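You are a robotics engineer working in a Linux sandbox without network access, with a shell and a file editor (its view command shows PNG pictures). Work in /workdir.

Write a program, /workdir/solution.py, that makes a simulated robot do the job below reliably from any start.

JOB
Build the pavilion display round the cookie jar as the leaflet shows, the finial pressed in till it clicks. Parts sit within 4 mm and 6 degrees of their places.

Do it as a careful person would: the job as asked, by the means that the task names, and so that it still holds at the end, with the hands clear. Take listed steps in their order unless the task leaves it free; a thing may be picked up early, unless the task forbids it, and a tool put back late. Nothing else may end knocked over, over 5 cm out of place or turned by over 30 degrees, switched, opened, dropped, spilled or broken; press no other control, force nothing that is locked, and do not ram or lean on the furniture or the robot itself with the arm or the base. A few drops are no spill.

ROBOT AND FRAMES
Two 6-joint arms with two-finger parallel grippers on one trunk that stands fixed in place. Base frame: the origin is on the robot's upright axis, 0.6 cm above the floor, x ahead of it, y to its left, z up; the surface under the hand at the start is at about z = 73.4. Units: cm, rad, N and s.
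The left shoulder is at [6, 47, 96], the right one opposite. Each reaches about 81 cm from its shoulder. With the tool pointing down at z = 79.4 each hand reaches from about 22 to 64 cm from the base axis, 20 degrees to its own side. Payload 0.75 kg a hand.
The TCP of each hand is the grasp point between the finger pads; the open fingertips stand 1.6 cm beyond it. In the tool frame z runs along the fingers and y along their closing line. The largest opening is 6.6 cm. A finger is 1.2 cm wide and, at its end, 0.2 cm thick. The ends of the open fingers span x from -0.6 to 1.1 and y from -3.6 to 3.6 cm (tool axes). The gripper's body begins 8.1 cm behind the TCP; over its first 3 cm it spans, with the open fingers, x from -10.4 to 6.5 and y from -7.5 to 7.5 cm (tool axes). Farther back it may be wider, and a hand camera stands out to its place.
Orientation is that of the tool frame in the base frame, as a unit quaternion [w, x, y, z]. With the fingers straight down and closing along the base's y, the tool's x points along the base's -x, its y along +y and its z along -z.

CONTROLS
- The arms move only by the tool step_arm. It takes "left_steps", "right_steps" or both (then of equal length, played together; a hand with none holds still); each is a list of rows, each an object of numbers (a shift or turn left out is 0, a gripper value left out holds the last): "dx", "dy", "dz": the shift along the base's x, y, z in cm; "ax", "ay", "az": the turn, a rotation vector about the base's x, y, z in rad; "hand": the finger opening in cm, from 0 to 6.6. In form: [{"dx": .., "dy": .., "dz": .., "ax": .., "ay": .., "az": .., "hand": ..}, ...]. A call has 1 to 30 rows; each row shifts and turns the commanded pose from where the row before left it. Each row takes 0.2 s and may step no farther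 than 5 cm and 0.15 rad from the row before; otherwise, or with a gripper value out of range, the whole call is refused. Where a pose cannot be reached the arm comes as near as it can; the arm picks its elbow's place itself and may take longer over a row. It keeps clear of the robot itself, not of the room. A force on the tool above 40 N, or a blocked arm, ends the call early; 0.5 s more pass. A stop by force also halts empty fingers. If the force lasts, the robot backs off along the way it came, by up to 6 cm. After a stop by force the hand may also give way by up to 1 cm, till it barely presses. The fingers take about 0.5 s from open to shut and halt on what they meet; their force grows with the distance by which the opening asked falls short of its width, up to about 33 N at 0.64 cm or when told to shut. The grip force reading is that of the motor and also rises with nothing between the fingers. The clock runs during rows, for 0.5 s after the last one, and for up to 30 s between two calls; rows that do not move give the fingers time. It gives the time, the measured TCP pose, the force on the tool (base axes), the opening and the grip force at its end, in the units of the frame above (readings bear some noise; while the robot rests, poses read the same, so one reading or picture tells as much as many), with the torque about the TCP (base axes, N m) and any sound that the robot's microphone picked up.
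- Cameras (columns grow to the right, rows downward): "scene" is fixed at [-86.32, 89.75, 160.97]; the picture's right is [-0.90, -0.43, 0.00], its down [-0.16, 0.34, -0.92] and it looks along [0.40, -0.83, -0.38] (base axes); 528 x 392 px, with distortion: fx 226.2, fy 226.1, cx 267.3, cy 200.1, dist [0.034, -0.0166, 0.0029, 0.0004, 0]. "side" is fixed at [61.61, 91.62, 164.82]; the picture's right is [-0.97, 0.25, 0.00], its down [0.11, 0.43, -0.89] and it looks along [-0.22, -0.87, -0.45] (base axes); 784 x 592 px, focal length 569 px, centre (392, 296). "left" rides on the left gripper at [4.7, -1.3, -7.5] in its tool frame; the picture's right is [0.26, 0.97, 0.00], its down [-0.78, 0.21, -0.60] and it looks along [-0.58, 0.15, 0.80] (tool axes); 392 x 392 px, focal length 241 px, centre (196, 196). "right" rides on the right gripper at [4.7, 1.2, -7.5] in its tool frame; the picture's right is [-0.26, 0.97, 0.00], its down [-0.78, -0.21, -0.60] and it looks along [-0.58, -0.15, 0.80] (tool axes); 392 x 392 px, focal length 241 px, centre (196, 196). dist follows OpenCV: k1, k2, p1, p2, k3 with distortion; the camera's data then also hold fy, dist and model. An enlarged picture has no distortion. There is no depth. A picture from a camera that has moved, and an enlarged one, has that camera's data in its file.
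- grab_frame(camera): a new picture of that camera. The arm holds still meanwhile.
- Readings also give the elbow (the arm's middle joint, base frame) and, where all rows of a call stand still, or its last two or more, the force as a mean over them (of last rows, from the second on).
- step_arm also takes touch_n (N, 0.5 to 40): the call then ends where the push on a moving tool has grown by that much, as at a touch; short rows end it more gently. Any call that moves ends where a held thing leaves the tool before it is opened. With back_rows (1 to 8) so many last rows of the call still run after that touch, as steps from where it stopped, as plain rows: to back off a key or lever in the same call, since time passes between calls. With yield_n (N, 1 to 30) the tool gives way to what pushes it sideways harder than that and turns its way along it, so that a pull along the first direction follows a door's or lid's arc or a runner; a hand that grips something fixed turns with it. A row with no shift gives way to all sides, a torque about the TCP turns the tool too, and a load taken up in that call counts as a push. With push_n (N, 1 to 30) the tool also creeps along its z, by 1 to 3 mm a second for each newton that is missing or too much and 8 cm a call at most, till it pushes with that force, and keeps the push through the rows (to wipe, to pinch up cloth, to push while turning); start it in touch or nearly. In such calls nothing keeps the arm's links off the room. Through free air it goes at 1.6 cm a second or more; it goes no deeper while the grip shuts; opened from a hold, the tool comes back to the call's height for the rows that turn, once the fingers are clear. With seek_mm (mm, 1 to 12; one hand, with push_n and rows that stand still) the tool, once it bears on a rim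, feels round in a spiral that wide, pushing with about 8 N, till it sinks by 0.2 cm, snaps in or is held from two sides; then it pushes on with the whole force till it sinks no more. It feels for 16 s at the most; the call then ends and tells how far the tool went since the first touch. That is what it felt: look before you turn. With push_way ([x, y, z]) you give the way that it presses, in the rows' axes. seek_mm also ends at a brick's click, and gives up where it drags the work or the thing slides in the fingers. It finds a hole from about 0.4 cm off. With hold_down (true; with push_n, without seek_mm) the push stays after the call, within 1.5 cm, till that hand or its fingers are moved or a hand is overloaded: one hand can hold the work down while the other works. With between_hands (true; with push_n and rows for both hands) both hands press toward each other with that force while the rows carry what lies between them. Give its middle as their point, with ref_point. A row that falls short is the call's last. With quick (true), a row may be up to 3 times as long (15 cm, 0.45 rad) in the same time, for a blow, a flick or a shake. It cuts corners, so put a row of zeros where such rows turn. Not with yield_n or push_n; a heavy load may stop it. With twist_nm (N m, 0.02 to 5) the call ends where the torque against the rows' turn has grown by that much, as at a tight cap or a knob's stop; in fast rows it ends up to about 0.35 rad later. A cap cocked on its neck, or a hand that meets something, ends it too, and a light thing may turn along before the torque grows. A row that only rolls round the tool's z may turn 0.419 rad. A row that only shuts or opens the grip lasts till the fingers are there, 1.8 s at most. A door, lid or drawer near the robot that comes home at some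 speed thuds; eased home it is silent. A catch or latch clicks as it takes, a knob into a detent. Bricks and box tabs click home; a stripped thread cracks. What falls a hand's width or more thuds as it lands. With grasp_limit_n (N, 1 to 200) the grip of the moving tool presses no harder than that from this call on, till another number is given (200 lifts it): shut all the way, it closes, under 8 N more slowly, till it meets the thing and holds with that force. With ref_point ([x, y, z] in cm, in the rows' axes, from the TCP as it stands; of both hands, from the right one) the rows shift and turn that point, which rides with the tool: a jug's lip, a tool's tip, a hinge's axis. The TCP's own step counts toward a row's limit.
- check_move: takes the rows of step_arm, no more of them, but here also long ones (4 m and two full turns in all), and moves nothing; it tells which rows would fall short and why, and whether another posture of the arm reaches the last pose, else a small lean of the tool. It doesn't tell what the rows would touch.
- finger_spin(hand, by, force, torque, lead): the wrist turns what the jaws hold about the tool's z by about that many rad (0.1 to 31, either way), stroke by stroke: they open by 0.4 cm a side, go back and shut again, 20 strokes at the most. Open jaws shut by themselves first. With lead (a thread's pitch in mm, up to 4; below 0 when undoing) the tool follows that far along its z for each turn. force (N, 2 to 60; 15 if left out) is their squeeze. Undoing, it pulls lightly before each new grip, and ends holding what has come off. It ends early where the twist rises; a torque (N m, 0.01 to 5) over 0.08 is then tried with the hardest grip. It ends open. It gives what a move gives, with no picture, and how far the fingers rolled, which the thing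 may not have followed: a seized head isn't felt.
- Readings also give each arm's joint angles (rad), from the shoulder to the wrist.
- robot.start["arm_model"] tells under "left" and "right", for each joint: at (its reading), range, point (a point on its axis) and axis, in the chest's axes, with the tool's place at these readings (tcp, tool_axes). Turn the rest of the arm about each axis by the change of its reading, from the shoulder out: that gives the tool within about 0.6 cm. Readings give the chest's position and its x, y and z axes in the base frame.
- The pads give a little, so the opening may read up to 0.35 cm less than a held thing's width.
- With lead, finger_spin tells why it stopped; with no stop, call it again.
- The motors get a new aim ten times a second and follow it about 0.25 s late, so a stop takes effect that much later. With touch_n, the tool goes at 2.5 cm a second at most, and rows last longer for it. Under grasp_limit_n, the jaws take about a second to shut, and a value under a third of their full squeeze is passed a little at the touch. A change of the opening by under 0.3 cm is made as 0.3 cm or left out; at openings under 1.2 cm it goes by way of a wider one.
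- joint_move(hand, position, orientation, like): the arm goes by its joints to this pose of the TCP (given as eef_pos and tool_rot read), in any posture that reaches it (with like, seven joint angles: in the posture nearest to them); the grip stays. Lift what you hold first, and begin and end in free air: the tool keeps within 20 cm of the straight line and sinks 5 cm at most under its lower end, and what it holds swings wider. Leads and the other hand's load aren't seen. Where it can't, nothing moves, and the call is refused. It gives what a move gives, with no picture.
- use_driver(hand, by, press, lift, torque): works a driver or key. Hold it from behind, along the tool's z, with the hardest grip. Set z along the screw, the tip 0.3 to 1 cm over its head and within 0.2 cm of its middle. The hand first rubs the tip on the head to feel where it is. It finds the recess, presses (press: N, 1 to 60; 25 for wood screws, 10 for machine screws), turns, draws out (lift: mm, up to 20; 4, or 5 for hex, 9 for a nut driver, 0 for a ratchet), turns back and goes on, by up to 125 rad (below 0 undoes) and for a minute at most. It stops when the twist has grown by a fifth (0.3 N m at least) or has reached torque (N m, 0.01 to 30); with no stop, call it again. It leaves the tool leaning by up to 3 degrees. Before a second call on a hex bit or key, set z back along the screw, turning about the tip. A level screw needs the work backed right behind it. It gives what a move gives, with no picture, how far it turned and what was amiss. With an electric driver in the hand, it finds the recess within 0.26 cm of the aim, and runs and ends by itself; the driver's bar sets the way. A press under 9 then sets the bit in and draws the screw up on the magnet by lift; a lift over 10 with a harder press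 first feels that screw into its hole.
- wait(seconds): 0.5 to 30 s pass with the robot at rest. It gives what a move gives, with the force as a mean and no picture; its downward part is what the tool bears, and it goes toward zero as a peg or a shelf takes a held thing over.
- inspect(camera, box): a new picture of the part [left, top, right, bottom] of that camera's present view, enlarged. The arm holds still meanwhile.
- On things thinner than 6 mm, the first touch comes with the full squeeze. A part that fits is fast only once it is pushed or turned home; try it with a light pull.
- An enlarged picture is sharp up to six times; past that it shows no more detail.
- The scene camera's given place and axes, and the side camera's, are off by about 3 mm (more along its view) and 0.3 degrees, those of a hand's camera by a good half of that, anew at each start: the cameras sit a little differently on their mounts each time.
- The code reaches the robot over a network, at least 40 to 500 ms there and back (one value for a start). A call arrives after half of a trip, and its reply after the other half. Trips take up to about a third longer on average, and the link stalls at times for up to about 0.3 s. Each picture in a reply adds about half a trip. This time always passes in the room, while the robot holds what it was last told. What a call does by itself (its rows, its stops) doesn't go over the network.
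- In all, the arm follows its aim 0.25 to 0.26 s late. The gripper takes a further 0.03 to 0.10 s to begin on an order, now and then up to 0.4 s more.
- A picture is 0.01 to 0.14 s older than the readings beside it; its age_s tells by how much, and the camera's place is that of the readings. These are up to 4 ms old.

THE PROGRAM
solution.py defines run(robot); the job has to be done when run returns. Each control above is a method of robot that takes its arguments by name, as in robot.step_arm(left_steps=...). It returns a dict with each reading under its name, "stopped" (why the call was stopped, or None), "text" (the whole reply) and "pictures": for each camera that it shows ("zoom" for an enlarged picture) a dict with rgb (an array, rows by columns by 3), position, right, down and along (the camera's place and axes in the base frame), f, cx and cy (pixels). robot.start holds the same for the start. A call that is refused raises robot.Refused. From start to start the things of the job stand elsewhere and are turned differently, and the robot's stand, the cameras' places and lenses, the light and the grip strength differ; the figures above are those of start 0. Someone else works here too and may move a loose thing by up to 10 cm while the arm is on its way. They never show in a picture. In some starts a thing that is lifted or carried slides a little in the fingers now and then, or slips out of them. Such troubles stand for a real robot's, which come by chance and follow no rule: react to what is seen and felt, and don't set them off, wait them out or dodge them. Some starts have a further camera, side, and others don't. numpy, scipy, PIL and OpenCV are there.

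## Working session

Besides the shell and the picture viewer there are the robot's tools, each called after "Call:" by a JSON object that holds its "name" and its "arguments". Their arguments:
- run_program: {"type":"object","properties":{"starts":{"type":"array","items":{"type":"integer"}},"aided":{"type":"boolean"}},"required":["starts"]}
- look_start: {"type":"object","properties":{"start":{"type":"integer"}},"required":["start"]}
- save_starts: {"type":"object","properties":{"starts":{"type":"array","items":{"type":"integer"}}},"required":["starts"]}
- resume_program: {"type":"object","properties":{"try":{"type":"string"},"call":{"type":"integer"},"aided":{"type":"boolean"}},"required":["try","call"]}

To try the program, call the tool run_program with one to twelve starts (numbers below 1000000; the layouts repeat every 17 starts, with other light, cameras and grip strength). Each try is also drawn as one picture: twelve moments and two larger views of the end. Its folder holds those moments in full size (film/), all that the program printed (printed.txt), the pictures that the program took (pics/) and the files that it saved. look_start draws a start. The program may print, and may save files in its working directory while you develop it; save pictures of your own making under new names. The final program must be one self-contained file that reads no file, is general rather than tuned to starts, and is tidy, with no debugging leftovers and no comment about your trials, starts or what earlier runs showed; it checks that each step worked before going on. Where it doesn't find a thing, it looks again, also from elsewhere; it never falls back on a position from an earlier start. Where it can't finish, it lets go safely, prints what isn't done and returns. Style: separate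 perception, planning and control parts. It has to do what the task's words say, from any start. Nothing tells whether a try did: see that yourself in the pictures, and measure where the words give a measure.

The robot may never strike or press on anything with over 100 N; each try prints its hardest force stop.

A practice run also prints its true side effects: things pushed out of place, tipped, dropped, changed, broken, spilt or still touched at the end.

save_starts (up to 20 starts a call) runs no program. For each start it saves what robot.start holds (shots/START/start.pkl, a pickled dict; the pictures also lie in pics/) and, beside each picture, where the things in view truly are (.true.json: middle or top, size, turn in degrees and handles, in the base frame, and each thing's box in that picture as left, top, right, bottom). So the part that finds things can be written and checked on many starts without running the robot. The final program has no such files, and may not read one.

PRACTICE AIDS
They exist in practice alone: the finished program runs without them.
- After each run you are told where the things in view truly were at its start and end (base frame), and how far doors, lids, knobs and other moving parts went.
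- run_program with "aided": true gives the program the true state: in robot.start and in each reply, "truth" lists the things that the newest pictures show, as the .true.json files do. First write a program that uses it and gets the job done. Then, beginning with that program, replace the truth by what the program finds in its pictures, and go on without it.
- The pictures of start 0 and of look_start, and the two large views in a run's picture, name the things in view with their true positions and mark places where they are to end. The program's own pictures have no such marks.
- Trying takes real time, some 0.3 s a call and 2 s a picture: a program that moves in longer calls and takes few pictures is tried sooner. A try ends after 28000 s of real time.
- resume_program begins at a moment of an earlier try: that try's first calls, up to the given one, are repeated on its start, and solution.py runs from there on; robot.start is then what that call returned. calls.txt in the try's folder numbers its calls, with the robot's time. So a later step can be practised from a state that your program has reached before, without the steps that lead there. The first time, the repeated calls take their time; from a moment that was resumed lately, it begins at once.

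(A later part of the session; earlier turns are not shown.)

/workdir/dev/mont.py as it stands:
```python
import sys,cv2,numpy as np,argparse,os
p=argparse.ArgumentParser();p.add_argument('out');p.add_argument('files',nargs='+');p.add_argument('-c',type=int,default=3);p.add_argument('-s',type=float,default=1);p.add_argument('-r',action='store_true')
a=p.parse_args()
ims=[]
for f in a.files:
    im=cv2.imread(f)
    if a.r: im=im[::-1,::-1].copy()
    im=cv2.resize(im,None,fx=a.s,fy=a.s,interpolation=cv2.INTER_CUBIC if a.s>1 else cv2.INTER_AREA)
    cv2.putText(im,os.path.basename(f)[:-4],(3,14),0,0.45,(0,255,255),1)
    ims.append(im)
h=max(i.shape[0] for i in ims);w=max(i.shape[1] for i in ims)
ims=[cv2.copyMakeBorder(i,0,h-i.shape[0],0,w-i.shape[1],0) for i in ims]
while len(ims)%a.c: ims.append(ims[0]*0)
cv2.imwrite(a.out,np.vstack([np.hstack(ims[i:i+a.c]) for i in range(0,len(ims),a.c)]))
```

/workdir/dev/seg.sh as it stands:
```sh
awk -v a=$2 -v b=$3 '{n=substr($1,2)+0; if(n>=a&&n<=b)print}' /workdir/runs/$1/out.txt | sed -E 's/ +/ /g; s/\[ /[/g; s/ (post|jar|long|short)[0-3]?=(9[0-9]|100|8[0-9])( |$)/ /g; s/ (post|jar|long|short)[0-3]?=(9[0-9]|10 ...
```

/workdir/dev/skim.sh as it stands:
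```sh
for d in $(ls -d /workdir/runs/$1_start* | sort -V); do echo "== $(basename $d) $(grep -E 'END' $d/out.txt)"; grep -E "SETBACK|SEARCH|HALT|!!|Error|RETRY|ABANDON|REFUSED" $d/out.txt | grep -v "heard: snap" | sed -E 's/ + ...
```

Call:
{"name": "run_program", "arguments": {"starts": [84136,620214,1025,517846,692378,794646,553098,347982,278122,121449,305683,53898]}}

```text
start 84136: the program ran to its end; ended at 1380 s after 801 calls; force stops 0; side effects: none; picture: runs/027_start84136/film.png
truly, at the start (base frame, cm): pavilion plinth middle [50.3, -6.2, 74.5], turned -91.0 degrees; post middle [39.0, 28.4, 81.7], turned -95.0 degrees; post middle [38.7, 24.0, 81.7], turned -95.0 degrees; post middle [38.3, 19.5, 81.7], turned -95.0 degrees; post middle [37.9, 15.0, 81.7], turned -95.0 degrees; cookie jar middle [50.5, -24.2, 76.0], turned 38.0 degrees; long beam middle [36.4, -8.9, 73.9], turned 83.0 degrees; long beam middle [60.3, 11.8, 73.9], turned -29.0 degrees; short beam middle [67.9, -11.4, 73.9], turned -65.0 degrees; short beam middle [59.4, 26.5, 73.9], turned -108.0 degrees; wide roof middle [55.8, -50.2, 75.8], turned -47.0 degrees; steep roof middle [35.0, -39.2, 77.7], turned -115.0 degrees; finial middle [31.4, -11.5, 73.9], turned -71.0 degrees; post holder middle [38.3, 19.5, 74.3], turned -95.0 degrees
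truly, at the end (base frame, cm): pavilion plinth middle [50.3, -6.2, 74.5], turned -92.0 degrees; post middle [46.3, -13.1, 82.1], turned 29.0 degrees; post middle [56.7, 0.7, 82.1], turned -48.0 degrees; post middle [46.7, 0.9, 82.1], turned -79.0 degrees; post middle [56.3, -13.3, 82.1], turned -62.0 degrees; cookie jar middle [51.6, -6.2, 78.0], turned 21.0 degrees; long beam middle [56.5, -6.3, 86.7], turned 89.0 degrees; long beam middle [46.5, -6.0, 86.7], turned -91.0 degrees; short beam middle [51.4, -13.2, 88.3], turned 179.0 degrees; short beam middle [51.7, 0.8, 88.3], turned -1.0 degrees; wide roof middle [51.5, -6.3, 91.8], turned 89.0 degrees; steep roof middle [51.5, -6.3, 97.3], turned 89.0 degrees; finial middle [51.5, -6.3, 103.0], turned -92.0 degrees
The pavilion is built, and the finial has clicked in.

start 620214: the program ran to its end; ended at 1100 s after 886 calls; force stops 0; side effects: none; picture: runs/027_start620214/film.png
truly, at the start (base frame, cm): pavilion plinth middle [50.3, -6.2, 75.0], turned -91.0 degrees; post middle [39.0, 28.4, 82.1], turned -95.0 degrees; post middle [38.7, 24.0, 82.1], turned -95.0 degrees; post middle [38.3, 19.5, 82.1], turned -95.0 degrees; post middle [37.9, 15.0, 82.1], turned -95.0 degrees; cookie jar middle [50.5, -24.2, 76.4], turned 38.0 degrees; long beam middle [36.4, -8.9, 74.4], turned 83.0 degrees; long beam middle [60.3, 11.8, 74.4], turned -29.0 degrees; short beam middle [67.9, -11.4, 74.4], turned -65.0 degrees; short beam middle [59.4, 26.5, 74.4], turned -108.0 degrees; wide roof middle [55.8, -50.2, 76.3], turned -47.0 degrees; steep roof middle [35.0, -39.2, 78.1], turned -115.0 degrees; finial middle [31.4, -11.5, 74.4], turned -71.0 degrees; post holder middle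 [38.3, 19.5, 74.8], turned -95.0 degrees
truly, at the end (base frame, cm): pavilion plinth middle [50.2, -6.2, 75.0], turned -92.0 degrees; post middle [46.1, -13.0, 82.5], turned 135.0 degrees; post middle [56.6, 0.6, 82.5], turned -47.0 degrees; post middle [46.7, 1.0, 82.5], turned -79.0 degrees; post middle [56.1, -13.4, 82.5], turned -77.0 degrees; cookie jar middle [51.5, -6.2, 78.4], turned 89.0 degrees; long beam middle [56.3, -6.4, 87.2], turned 88.0 degrees; long beam middle [46.4, -6.0, 87.2], turned -92.0 degrees; short beam middle [51.2, -13.2, 88.8], turned 178.0 degrees; short beam middle [51.7, 0.8, 88.8], turned -2.0 degrees; wide roof middle [51.5, -6.2, 92.3], turned 88.0 degrees; steep roof middle [51.5, -6.1, 97.7], turned 88.0 degrees; finial middle [51.5, -6.1, 103.5], turned -92.0 degrees
The pavilion is built, and the finial has clicked in.

start 1025: the program ran to its end; ended at 1198 s after 893 calls; force stops 0; side effects: none; picture: runs/027_start1025/film.png
truly, at the start (base frame, cm): pavilion plinth middle [45.4, -19.9, 76.2], turned 77.0 degrees; post middle [40.2, 23.6, 83.4], turned -100.0 degrees; post middle [39.4, 19.1, 83.4], turned -100.0 degrees; post middle [38.6, 14.7, 83.4], turned -100.0 degrees; post middle [37.8, 10.3, 83.4], turned -100.0 degrees; cookie jar middle [59.6, -27.5, 77.7], turned -161.0 degrees; long beam middle [51.4, 14.9, 75.6], turned 92.0 degrees; long beam middle [70.5, -12.8, 75.6], turned 60.0 degrees; short beam middle [58.9, 4.3, 75.6], turned 98.0 degrees; short beam middle [66.1, 20.0, 75.6], turned 73.0 degrees; wide roof middle [46.3, -45.5, 77.5], turned 83.0 degrees; steep roof middle [28.6, -48.0, 79.4], turned 179.0 degrees; finial middle [30.1, -15.9, 75.6],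 turned 137.0 degrees; post holder middle [38.6, 14.7, 76.0], turned -100.0 degrees
truly, at the end (base frame, cm): pavilion plinth middle [45.4, -19.9, 76.2], turned 77.0 degrees; post middle [40.9, -11.7, 83.8], turned -71.0 degrees; post middle [37.8, -25.3, 83.8], turned 153.0 degrees; post middle [47.5, -27.6, 83.8], turned -57.0 degrees; post middle [50.7, -13.9, 83.8], turned -164.0 degrees; cookie jar middle [44.2, -19.6, 79.7], turned -142.0 degrees; long beam middle [49.1, -20.7, 88.4], turned 77.0 degrees; long beam middle [39.4, -18.5, 88.4], turned 77.0 degrees; short beam middle [42.7, -26.4, 90.0], turned -13.0 degrees; short beam middle [45.8, -12.8, 90.0], turned -13.0 degrees; wide roof middle [44.1, -19.7, 93.5], turned 77.0 degrees; steep roof middle [44.1, -19.7, 98.9], turned -103.0 degrees; finial middle [44.1, -19.7, 104.7], turned -95.0 degrees
The pavilion is built, and the finial has clicked in.

start 517846: the program ran to its end; ended at 1209 s after 902 calls; force stops 0; side effects: none; picture: runs/027_start517846/film.png
truly, at the start (base frame, cm): pavilion plinth middle [55.8, -15.6, 76.3], turned 85.0 degrees; post middle [30.6, 16.4, 83.4], turned -90.0 degrees; post middle [30.6, 11.9, 83.4], turned -90.0 degrees; post middle [30.6, 7.4, 83.4], turned -90.0 degrees; post middle [30.6, 2.9, 83.4], turned -90.0 degrees; cookie jar middle [39.2, -40.4, 77.7], turned -137.0 degrees; long beam middle [34.3, 31.0, 75.7], turned -1.0 degrees; long beam middle [52.6, 14.2, 75.7], turned 107.0 degrees; short beam middle [44.5, 4.6, 75.7], turned 72.0 degrees; short beam middle [68.9, 15.9, 75.7], turned -71.0 degrees; wide roof middle [55.1, -45.0, 77.6], turned 95.0 degrees; steep roof middle [39.4, -26.3, 79.4],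 turned -80.0 degrees; finial middle [39.9, 20.1, 75.7], turned -62.0 degrees; post holder middle [30.6, 7.4, 76.1], turned -90.0 degrees
truly, at the end (base frame, cm): pavilion plinth middle [55.8, -15.6, 76.3], turned 85.0 degrees; post middle [49.0, -22.1, 83.8], turned -97.0 degrees; cookie jar middle [54.7, -15.5, 79.7], turned -168.0 degrees; long beam middle [49.6, -15.0, 88.5], turned -95.0 degrees; wide roof middle [54.5, -15.5, 93.6], turned 85.0 degrees; steep roof middle [54.5, -15.5, 99.0], turned -95.0 degrees; finial middle [54.5, -15.5, 104.8], turned -137.0 degrees
The finial has slipped out of the fingers.
Trying again, because the right arm stopped short.
The pavilion is built, and the finial has clicked in.

start 692378: the program ran to its end; ended at 1513 s after 897 calls; force stops 0; side effects: none; picture: runs/027_start692378/film.png
truly, at the start (base frame, cm): pavilion plinth middle [65.4, -13.4, 75.6], turned 103.0 degrees; post middle [31.8, 22.7, 82.8], turned -85.0 degrees; post middle [32.2, 18.2, 82.8], turned -85.0 degrees; post middle [32.6, 13.7, 82.8], turned -85.0 degrees; post middle [33.0, 9.3, 82.8], turned -85.0 degrees; cookie jar middle [46.2, -35.4, 77.1], turned -149.0 degrees; long beam middle [49.3, -4.8, 75.0], turned 107.0 degrees; long beam middle [45.0, 16.4, 75.0], turned 141.0 degrees; short beam middle [67.9, 11.8, 75.0], turned -153.0 degrees; short beam middle [34.8, -12.8, 75.0], turned 45.0 degrees; wide roof middle [47.1, -53.4, 76.9], turned -171.0 degrees; steep roof middle [47.5, -20.6, 78.8], turned 82.0 degrees; finial middle [34.5, -28.2, 75.0], turned 166.0 degrees; post holder middle [32.6, 13.7, 75.4], turned -85.0 degrees
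truly, at the end (base frame, cm): pavilion plinth middle [53.0, -18.8, 75.6], turned 101.0 degrees; post middle [45.7, -13.1, 83.2], turned -31.0 degrees; post middle [48.3, -26.8, 83.2], turned -49.0 degrees; post middle [55.5, -11.2, 83.2], turned -106.0 degrees; cookie jar middle [51.9, -19.0, 79.1], turned -143.0 degrees; long beam middle [47.0, -19.9, 87.8], turned -79.0 degrees; wide roof middle [51.9, -19.1, 92.9], turned -79.0 degrees; steep roof middle [51.9, -19.1, 98.4], turned -79.0 degrees; finial middle [51.9, -19.1, 104.1], turned -80.0 degrees
The pavilion is built, and the finial has clicked in.

start 794646: the program ran to its end; ended at 1045 s after 750 calls; force stops 0; side effects: none; picture: runs/027_start794646/film.png
truly, at the start (base frame, cm): pavilion plinth middle [41.3, -31.9, 75.6], turned 174.0 degrees; post middle [34.2, 10.9, 82.8], turned -102.0 degrees; post middle [33.2, 6.5, 82.8], turned -102.0 degrees; post middle [32.3, 2.1, 82.8], turned -102.0 degrees; post middle [31.3, -2.3, 82.8], turned -102.0 degrees; cookie jar middle [60.4, -34.9, 77.1], turned -120.0 degrees; long beam middle [50.8, 21.5, 75.0], turned -2.0 degrees; long beam middle [47.3, 8.6, 75.0], turned -38.0 degrees; short beam middle [32.0, 27.2, 75.0], turned -127.0 degrees; short beam middle [69.6, -21.5, 75.0], turned 161.0 degrees; wide roof middle [54.2, -57.8, 76.9], turned -86.0 degrees; steep roof middle [36.8, -50.4, 78.8], turned -169.0 degrees; finial middle [33.3, -12.5, 75.0], turned -178.0 degrees; post holder middle [32.3, 2.1, 75.4], turned -102.0 degrees; pavilion leaflet middle [83.2, -50.4, 87.5], turned -95.0 degrees
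truly, at the end (base frame, cm): pavilion plinth middle [41.3, -31.8, 75.6], turned 174.0 degrees; post middle [33.7, -37.3, 83.2], turned -96.0 degrees; post middle [34.7, -27.3, 83.2], turned -171.0 degrees; post middle [47.6, -38.7, 83.2], turned -159.0 degrees; post middle [48.6, -28.7, 83.2], turned -142.0 degrees; cookie jar middle [41.2, -33.0, 79.1], turned -141.0 degrees; long beam middle [40.7, -38.0, 87.8], turned 174.0 degrees; long beam middle [41.7, -28.0, 87.8], turned 174.0 degrees; short beam middle [48.2, -33.6, 89.4], turned 84.0 degrees; short beam middle [34.2, -32.2, 89.4], turned -95.0 degrees; wide roof middle [41.1, -32.9, 92.9], turned -6.0 degrees; steep roof middle [41.1, -32.8, 98.4], turned 174.0 degrees; finial middle [41.1, -32.8, 104.1], turned 175.0 degrees
The pavilion is built, and the finial has clicked in.

start 553098: the program ran to its end; ended at 1109 s after 822 calls; force stops 0; side effects: none; picture: runs/027_start553098/film.png
truly, at the start (base frame, cm): pavilion plinth middle [50.3, -6.2, 76.0], turned -91.0 degrees; post middle [39.0, 28.4, 83.1], turned -95.0 degrees; post middle [38.7, 24.0, 83.1], turned -95.0 degrees; post middle [38.3, 19.5, 83.1], turned -95.0 degrees; post middle [37.9, 15.0, 83.1], turned -95.0 degrees; cookie jar middle [50.5, -24.2, 77.4], turned 38.0 degrees; long beam middle [36.4, -8.9, 75.4], turned 83.0 degrees; long beam middle [60.3, 11.8, 75.4], turned -29.0 degrees; short beam middle [67.9, -11.4, 75.4], turned -65.0 degrees; short beam middle [59.4, 26.5, 75.4], turned -108.0 degrees; wide roof middle [55.8, -50.2, 77.3], turned -47.0 degrees; steep roof middle [35.0, -39.2, 79.1], turned -115.0 degrees; finial middle [31.4, -11.5, 75.4], turned -71.0 degrees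; post holder middle [38.3, 19.5, 75.8], turned -95.0 degrees
truly, at the end (base frame, cm): pavilion plinth middle [50.2, -6.2, 76.0], turned -92.0 degrees; post middle [46.2, -13.1, 83.5], turned 134.0 degrees; post middle [56.6, 0.6, 83.5], turned -45.0 degrees; post middle [46.6, 0.9, 83.5], turned -79.0 degrees; post middle [56.2, -13.4, 83.5], turned -168.0 degrees; cookie jar middle [51.4, -6.1, 79.4], turned 22.0 degrees; long beam middle [56.5, -6.4, 88.2], turned 88.0 degrees; long beam middle [46.5, -6.0, 88.2], turned -92.0 degrees; short beam middle [51.2, -13.2, 89.8], turned -2.0 degrees; short beam middle [51.7, 0.8, 89.8], turned -2.0 degrees; wide roof middle [51.4, -6.3, 93.3], turned 88.0 degrees; steep roof middle [51.4, -6.3, 98.7], turned 88.0 degrees; finial middle [51.4, -6.3, 104.5], turned -92.0 degrees
The pavilion is built, and the finial has clicked in.

start 347982: the program ran to its end; ended at 1098 s after 821 calls; force stops 0; side effects: none; picture: runs/027_start347982/film.png
truly, at the start (base frame, cm): pavilion plinth middle [55.8, -15.6, 75.9], turned 85.0 degrees; post middle [30.6, 16.4, 83.1], turned -90.0 degrees; post middle [30.6, 11.9, 83.1], turned -90.0 degrees; post middle [30.6, 7.4, 83.1], turned -90.0 degrees; post middle [30.6, 2.9, 83.1], turned -90.0 degrees; cookie jar middle [39.2, -40.5, 77.4], turned -137.0 degrees; long beam middle [34.3, 31.0, 75.3], turned -1.0 degrees; long beam middle [52.6, 14.2, 75.3], turned 107.0 degrees; short beam middle [44.5, 4.5, 75.3], turned 72.0 degrees; short beam middle [68.9, 15.9, 75.3], turned -71.0 degrees; wide roof middle [55.1, -45.0, 77.2], turned 95.0 degrees; steep roof middle [39.3, -26.3, 79.1], turned -80.0 degrees; finial middle [39.9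, 20.1, 75.3], turned -62.0 degrees; post holder middle [30.6, 7.4, 75.7], turned -90.0 degrees
truly, at the end (base frame, cm): pavilion plinth middle [55.8, -15.6, 75.9], turned 85.0 degrees; post middle [49.0, -22.0, 83.5], turned -96.0 degrees; post middle [59.0, -22.8, 83.5], turned -141.0 degrees; post middle [60.1, -8.9, 83.5], turned -140.0 degrees; post middle [50.2, -8.1, 83.5], turned -108.0 degrees; cookie jar middle [54.7, -15.4, 79.4], turned -41.0 degrees; long beam middle [49.6, -15.0, 88.1], turned -95.0 degrees; long beam middle [59.6, -15.8, 88.1], turned 85.0 degrees; short beam middle [55.1, -8.4, 89.7], turned -5.0 degrees; wide roof middle [54.6, -15.5, 93.2], turned 85.0 degrees; steep roof middle [54.5, -15.5, 98.7], turned -95.0 degrees; finial middle [54.5, -15.5, 104.4], turned -86.0 degrees
The pavilion is built, and the finial has clicked in.

start 278122: the program ran to its end; ended at 1462 s after 884 calls; force stops 0; side effects: none; picture: runs/027_start278122/film.png
truly, at the start (base frame, cm): pavilion plinth middle [65.4, -13.4, 75.0], turned 103.0 degrees; post middle [31.8, 22.7, 82.2], turned -85.0 degrees; post middle [32.2, 18.2, 82.2], turned -85.0 degrees; post middle [32.6, 13.7, 82.2], turned -85.0 degrees; post middle [33.0, 9.3, 82.2], turned -85.0 degrees; cookie jar middle [46.2, -35.4, 76.5], turned -149.0 degrees; long beam middle [49.3, -4.8, 74.4], turned 107.0 degrees; long beam middle [45.0, 16.4, 74.4], turned 141.0 degrees; short beam middle [67.9, 11.8, 74.4], turned -153.0 degrees; short beam middle [34.8, -12.8, 74.4], turned 45.0 degrees; wide roof middle [47.1, -53.4, 76.3], turned -171.0 degrees; steep roof middle [47.5, -20.6, 78.2], turned 82.0 degrees; post holder middle [32.6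, 13.7, 74.8], turned -85.0 degrees; pavilion leaflet middle [78.0, -50.9, 86.9], turned -88.0 degrees
truly, at the end (base frame, cm): pavilion plinth middle [53.3, -18.8, 75.0], turned 99.0 degrees; post middle [46.1, -12.9, 82.6], turned -19.0 degrees; post middle [48.4, -26.7, 82.6], turned 161.0 degrees; post middle [56.0, -11.3, 82.6], turned -110.0 degrees; cookie jar middle [52.2, -19.0, 78.5], turned -143.0 degrees; long beam middle [47.2, -19.8, 87.2], turned -81.0 degrees; long beam middle [57.1, -18.2, 87.2], turned 99.0 degrees; wide roof middle [52.1, -19.0, 92.3], turned 99.0 degrees; steep roof middle [52.1, -19.0, 97.8], turned -81.0 degrees; finial middle [52.1, -19.0, 103.5], turned -81.0 degrees
The pavilion is built, and the finial has clicked in.

start 121449: the program ran to its end; ended at 1159 s after 752 calls; force stops 0; side effects: none; picture: runs/027_start121449/film.png
truly, at the start (base frame, cm): pavilion plinth middle [35.9, -26.2, 76.0], turned -1.0 degrees; post middle [29.7, 7.1, 83.2], turned -91.0 degrees; post middle [29.6, 2.6, 83.2], turned -91.0 degrees; post middle [29.6, -1.9, 83.2], turned -91.0 degrees; post middle [29.5, -6.4, 83.2], turned -91.0 degrees; cookie jar middle [30.0, -47.4, 77.5], turned -59.0 degrees; long beam middle [63.6, -23.4, 75.4], turned -45.0 degrees; long beam middle [66.8, -5.1, 75.4], turned 74.0 degrees; short beam middle [51.2, -9.2, 75.4], turned -138.0 degrees; short beam middle [51.1, 4.2, 75.4], turned 7.0 degrees; wide roof middle [51.8, -57.6, 77.3], turned 54.0 degrees; steep roof middle [29.7, -62.7, 79.2], turned 153.0 degrees; finial middle [52.1, -33.4, 75.4], turned 107.0 degrees; post holder middle [29.6, -1.9, 75.8], turned -91.0 degrees
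truly, at the end (base frame, cm): pavilion plinth middle [36.0, -26.2, 76.0], turned -1.0 degrees; post middle [28.9, -29.9, 83.6], turned -162.0 degrees; post middle [29.1, -19.9, 83.6], turned -104.0 degrees; post middle [43.1, -20.1, 83.6], turned -137.0 degrees; post middle [42.9, -30.1, 83.6], turned -120.0 degrees; cookie jar middle [36.0, -24.9, 79.5], turned -26.0 degrees; long beam middle [36.0, -29.9, 88.2], turned 179.0 degrees; long beam middle [36.1, -19.9, 88.2], turned 179.0 degrees; short beam middle [43.0, -25.0, 89.8], turned -91.0 degrees; short beam middle [29.0, -24.8, 89.8], turned -91.0 degrees; wide roof middle [35.9, -25.0, 93.3], turned -1.0 degrees; steep roof middle [24.8, -71.8, 77.3], turned 163.0 degrees; finial middle [52.1, -33.4, 75.4], turned 107.0 degrees
The steep roof has slipped out of the fingers.
Trying again, because the right arm stopped short.
Trying again, because no steep roof can be found.
Trying again, because no steep roof can be found.
Trying again, because no steep roof can be found.
Trying again, because no steep roof can be found.
Trying again, because no steep roof can be found.
Stopped, because no steep roof can be found. Not done: steep roof, finial, the click.

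start 305683: the program ran to its end; ended at 955 s after 733 calls; force stops 0; side effects: none; picture: runs/027_start305683/film.png
truly, at the start (base frame, cm): pavilion plinth middle [39.5, -7.7, 76.1], turned 3.0 degrees; post middle [28.7, 29.8, 83.2], turned -84.0 degrees; post middle [29.1, 25.3, 83.2], turned -84.0 degrees; post middle [29.6, 20.8, 83.2], turned -84.0 degrees; post middle [30.0, 16.3, 83.2], turned -84.0 degrees; cookie jar middle [52.8, -23.0, 77.5], turned 50.0 degrees; long beam middle [58.0, 13.6, 75.5], turned -169.0 degrees; long beam middle [31.5, 37.9, 75.5], turned -3.0 degrees; short beam middle [44.1, 25.8, 75.5], turned -52.0 degrees; short beam middle [59.7, 7.9, 75.5], turned -4.0 degrees; wide roof middle [62.1, -38.4, 77.4], turned 101.0 degrees; steep roof middle [42.0, -38.2, 79.2], turned 82.0 degrees; finial middle [37.5, 20.3, 75.5], turned -98.0 degrees; post holder middle [29.6, 20.8, 75.9], turned -84.0 degrees
truly, at the end (base frame, cm): pavilion plinth middle [39.5, -7.7, 76.1], turned 3.0 degrees; post middle [46.1, -1.2, 83.6], turned -42.0 degrees; post middle [32.1, -2.0, 83.6], turned -88.0 degrees; post middle [32.7, -12.0, 83.6], turned -45.0 degrees; post middle [46.7, -11.2, 83.6], turned -144.0 degrees; cookie jar middle [39.5, -6.5, 79.5], turned 76.0 degrees; long beam middle [39.2, -1.6, 88.2], turned -177.0 degrees; wide roof middle [39.3, -6.6, 93.3], turned -177.0 degrees; steep roof middle [39.3, -6.6, 98.8], turned 3.0 degrees; finial middle [39.3, -6.6, 104.5], turned 153.0 degrees; post holder middle [29.4, 20.9, 75.9], turned -84.0 degrees
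The pavilion is built, and the finial has clicked in.

start 53898: the program ran to its end; ended at 1357 s after 842 calls; force stops 0; side effects: none; picture: runs/027_start53898/film.png
truly, at the start (base frame, cm): pavilion plinth middle [51.6, -10.4, 75.6], turned 83.0 degrees; post middle [30.3, 31.1, 82.8], turned -85.0 degrees; post middle [30.7, 26.6, 82.8], turned -85.0 degrees; post middle [31.0, 22.1, 82.8], turned -85.0 degrees; post middle [31.4, 17.6, 82.8], turned -85.0 degrees; cookie jar middle [36.0, -24.7, 77.1], turned 65.0 degrees; long beam middle [49.1, 5.1, 75.0], turned -175.0 degrees; long beam middle [45.0, 17.9, 75.0], turned -104.0 degrees; short beam middle [40.9, 37.0, 75.0], turned 44.0 degrees; short beam middle [68.1, 17.4, 75.0], turned 27.0 degrees; wide roof middle [54.6, -37.9, 76.9], turned -74.0 degrees; steep roof middle [37.8, -36.1, 78.8], turned 98.0 degrees; finial middle [61.8, 9.7, 75.0], turned 160.0 degrees; post holder middle [31.0, 22.1, 75.4], turned -85.0 degrees
truly, at the end (base frame, cm): pavilion plinth middle [51.6, -10.3, 75.6], turned 83.0 degrees; post middle [46.3, -2.6, 83.2], turned -52.0 degrees; post middle [44.5, -16.5, 83.2], turned 39.0 degrees; post middle [54.4, -17.8, 83.2], turned 177.0 degrees; post middle [56.2, -3.9, 83.2], turned -98.0 degrees; cookie jar middle [50.5, -10.2, 79.1], turned 15.0 degrees; long beam middle [55.3, -10.8, 87.8], turned -97.0 degrees; long beam middle [45.4, -9.5, 87.8], turned -97.0 degrees; short beam middle [49.5, -17.1, 89.4], turned 173.0 degrees; short beam middle [51.2, -3.2, 89.4], turned -7.0 degrees; wide roof middle [50.3, -10.3, 92.9], turned 83.0 degrees; steep roof middle [50.2, -10.3, 98.4], turned -97.0 degrees; finial middle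 [50.2, -10.3, 104.1], turned -73.0 degrees; post holder middle [31.1, 22.1, 75.4], turned -85.0 degrees
Trying again, because the long beam is not where it was.
The pavilion is built, and the finial has clicked in.
```

```bash
cd /workdir; sh dev/skim.sh 027 | cut -c1-420; n=$(grep "PICK steep" runs/027_start121449/out.txt | head -1 | tr -dc '0-9 ' | awk '{print $1}'); sh dev/seg.sh 027_start121449 $n $((n+50)) 200; ls runs/027_start121449/f0*.jpg | awk -F/f0 -v n=$n '$2+0>=n' | head -12 | xargs python dev/mont.py /tmp/m.png -c 4 -s 0.6 -r; grep -h "left the tool" -B12 runs/0*/out.txt | grep -E "SET |LAY |PICK |left the tool" | cut -c1-90
```

```text
== 027_start1025 [893] END t=1198 real=1726 cpu=100
[46] SEARCH steep [ 30.19 -47.37 79.33];[107] SEARCH short1 [58.4 22.6 75.55];[243] RETRY post0;[474] RETRY long1;[494] RETRY long1;
== 027_start53898 [842] END t=1357 real=2181 cpu=78
[100] SETBACK the long beam is not where it was;[115] SEARCH short0 [63.25 22.5 75.04];[801] RETRY finial;
== 027_start84136 [801] END t=1380 real=2374 cpu=72
[110] SEARCH short0 [ 60.39 -15.06 74.09];[217] RETRY post2;[411] RETRY long0;[441] SEARCH holder [37.94 19.14 74.43];[593] SEARCH short0 [ 54.42 -18.99 74.02];
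== 027_start121449 [752] END t=1159 real=1186 cpu=69
[108] SEARCH long1 [59.35 -6.14 75.45];[610] !! step_arm stopped in row 7 (right hand): the held thing left the tool; the commanded pose is now the m;[610] SETBACK the right arm stopped short;[612] SEARCH steep [ 29.83 -62.87 95.46];[658] SETBACK no steep roof can be found;[658] SEARCH steep [ 29.83 -62.87 95.46];[704] SETBACK no steep roof can be found;[704] SEARCH steep [ 29.83 -62.87 95.46];[751] SETBACK no steep 
== 027_start278122 [884] END t=1462 real=1954 cpu=81
[138] SEARCH plinth [ 50.23 -18.86 74.92];[200] SEARCH short1 [61.49 17.65 74.37];
== 027_start305683 [733] END t=955 real=1788 cpu=73

== 027_start347982 [821] END t=1098 real=1512 cpu=74

== 027_start517846 [902] END t=1209 real=1865 cpu=77
[143] RETRY post3;[846] !! step_arm stopped in row 6 (right hand): the held thing left the tool; the commanded pose is now the m;[846] SETBACK the right arm stopped short;[848] SEARCH finial [42.01 5.95 89.86];
== 027_start553098 [822] END t=1109 real=1898 cpu=88
[49] SEARCH leafle [ 82.88 -39.52 88.24];[131] SEARCH short0 [ 60.36 -15.14 75.34];[149] SEARCH short0 [ 54.65 -19.09 75.35];
== 027_start620214 [886] END t=1100 real=1593 cpu=89
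[116] SEARCH short0 [ 60.32 -15.12 74.5 ];[134] SEARCH short0 [ 54.4 -18.88 74.51];[154] SEARCH short0 [ 63.67 -23.79 74.51];[204] RETRY post1;[584] RETRY short1;[601] RETRY short1;[621] RETRY short1;[644] RETRY short1;
== 027_start692378 [897] END t=1512 real=2066 cpu=81
[137] SEARCH plinth [ 50.13 -18.85 75.59];[206] SEARCH short1 [61.44 17.65 75. ];
== 027_start794646 [750] END t=1045 real=1421 cpu=69

[594] see #594l plinth=84w jar=79 #593r plinth=99w
[594] see #594l wide=89 #593r wide=98 #594l wide=90 #593r wide=99
[594] DONE [0.06 0.08 0.03 0. 0. 0. ]
[594] PICK steep right cost 0.0 lean 0.00>0.00 open 3.7 at [30.06 -62.8 79.25] to plinth [0. 0. 19.6] t=868 real=982 cpu=55
[598] see #598r leafle=100 steep=94w/0.24
[600] glide 0.02 2 [-0.06 0.05 0.02] [1.5 0. 4.2]
[601] see #601r leafle=100 steep=93w
[605] glide -0.17 4 [0.02 0.03 -0.17] [-4.1 3.9 3.1]
[606] held 1.47
[608] glide 0.13 2 [-0.04 -0. -0.13] [0.8 -0.7 -8. ]
[608] SET steep right cost 0.0 lean 0.01>0.00 open 3.7 at [29.97 -62.89 80.45] to plinth [0. 0. 19.6] t=892 real=997 cpu=55
[609] see #609r steep=95w/0.08
[610] !! step_arm stopped in row 7 (right hand): the held thing left the tool; the commanded pose is now the measured one ['stopped in row 7 (right hand): the held thing left the tool; the commanded p
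[610] SETBACK the right arm stopped short
[611] anchor right [0.23 -1.41 -0.37 0.1 0.35 0.16]
[612] LOSE steep
[612] SEARCH steep [29.83 -62.87 95.46]
[615] see #615r leafle=86w #615nospot:steep37/75
[617] see #617r leafle=98w finial=73w/0.25 #617nospot:steep31/47
[619] see #619r plinth=79w leafle=88w finial=79w
[621] see #621nospot:steep38/65
[623] see #623nospot:steep31/72
[625] see #625nospot:steep36/73
[627] see #627r plinth?55 leafle=93 finial=76w/0.56 #627nospot:steep41/52
[629] see #629r leafle=100 #629nospot:steep22/46
[631] see #631r leafle=100w finial=85w
[633] see #633r plinth=100w/0.23 leafle=100 wide=97 finial=93w
[635] see #635r plinth=100w leafle=100w wide=100 finial=83w
[637] see #637r plinth=86w/0.16 leafle=100w finial=85w
[639] see #639r plinth=79w leafle=100w wide=100 finial=92w
[641] see #641r plinth=98w wide=100 holder=83w
[643] see #643r plinth=90w/0.32 wide=95 holder=99w/0.17
[1049] SET finial right cost 2.2 lean 0.98>0.97 open 3.8 at [ 36.67 -10.07 106.37] to plin
[1056] SET finial right cost 2.2 lean 0.94>0.60 open 3.8 at [ 36.72  -9.99 106.73] to tabl
[1059] !! step_arm stopped in row 23 (right hand): the held thing left the tool; the comma
[165] PICK short0 right cost 6.4 lean 0.60>0.60 open 3.8 at [51.9   5.68 74.72] to table [
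[182] LAY short0 right cost 6.4 lean 0.60>0.60 open 3.8 at [51.93  5.56 76.11] to table [ 
[184] !! step_arm stopped in row 5 (right hand): the held thing left the tool; the command
[355] PICK long1 right cost 0.2 lean 0.00>0.00 open 3.8 at [ 49.61 -21.29  74.2 ] to plint
[369] SET long1 right cost 0.2 lean 0.01>0.00 open 3.8 at [ 49.72 -21.21  75.59] to plinth
[371] !! step_arm stopped in row 7 (right hand): the held thing left the tool; the command
[441] PICK long0 left cost 6.5 lean 0.45>0.45 open 3.8 at [58.72 13.2  73.73] to table [33
[456] LAY long0 left cost 6.5 lean 0.44>0.45 open 3.8 at [58.65 13.33 74.92] to table [33.
[458] !! step_arm stopped in row 7 (left hand): the held thing left the tool; the commande
[892] !! step_arm stopped in row 2 (right hand): the held thing left the tool; the command
[805] !! step_arm stopped in row 1 (right hand): the held thing left the tool; the command
[742] !! step_arm stopped in row 2 (right hand): the held thing left the tool; the command
[743] !! step_arm stopped in row 3 (right hand): the held thing left the tool; the command
[51] PICK jar right cost 0.4 lean 0.15>0.15 open 6.6 at [ 36.99 -24.83  77.55] to plinth [
[64] SET jar right cost 0.4 lean 0.15>0.15 open 6.6 at [ 36.95 -24.91  78.98] to plinth [-
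[66] !! step_arm stopped in row 6 (right hand): the held thing left the tool; the commande
[680] PICK wide right cost 1.2 lean 0.45>0.45 open 5.8 at [ 63.15 -39.05  76.5 ] to plinth
[696] SET wide right cost 1.2 lean 0.45>0.45 open 5.8 at [ 63.13 -39.04  77.9 ] to plinth 
[698] !! step_arm stopped in row 6 (right hand): the held thing left the tool; the command
[594] PICK steep right cost 0.0 lean 0.00>0.00 open 3.7 at [ 30.06 -62.8   79.25] to plint
[608] SET steep right cost 0.0 lean 0.01>0.00 open 3.7 at [ 29.97 -62.89  80.45] to plinth
[610] !! step_arm stopped in row 7 (right hand): the held thing left the tool; the command
[825] PICK finial right cost 2.2 lean 0.60>0.97 open 3.8 at [41.96  6.02 75.79] to plinth 
[844] SET finial right cost 2.2 lean 0.60>0.97 open 3.8 at [41.99  6.02 77.26] to plinth [
[846] !! step_arm stopped in row 6 (right hand): the held thing left the tool; the command
```

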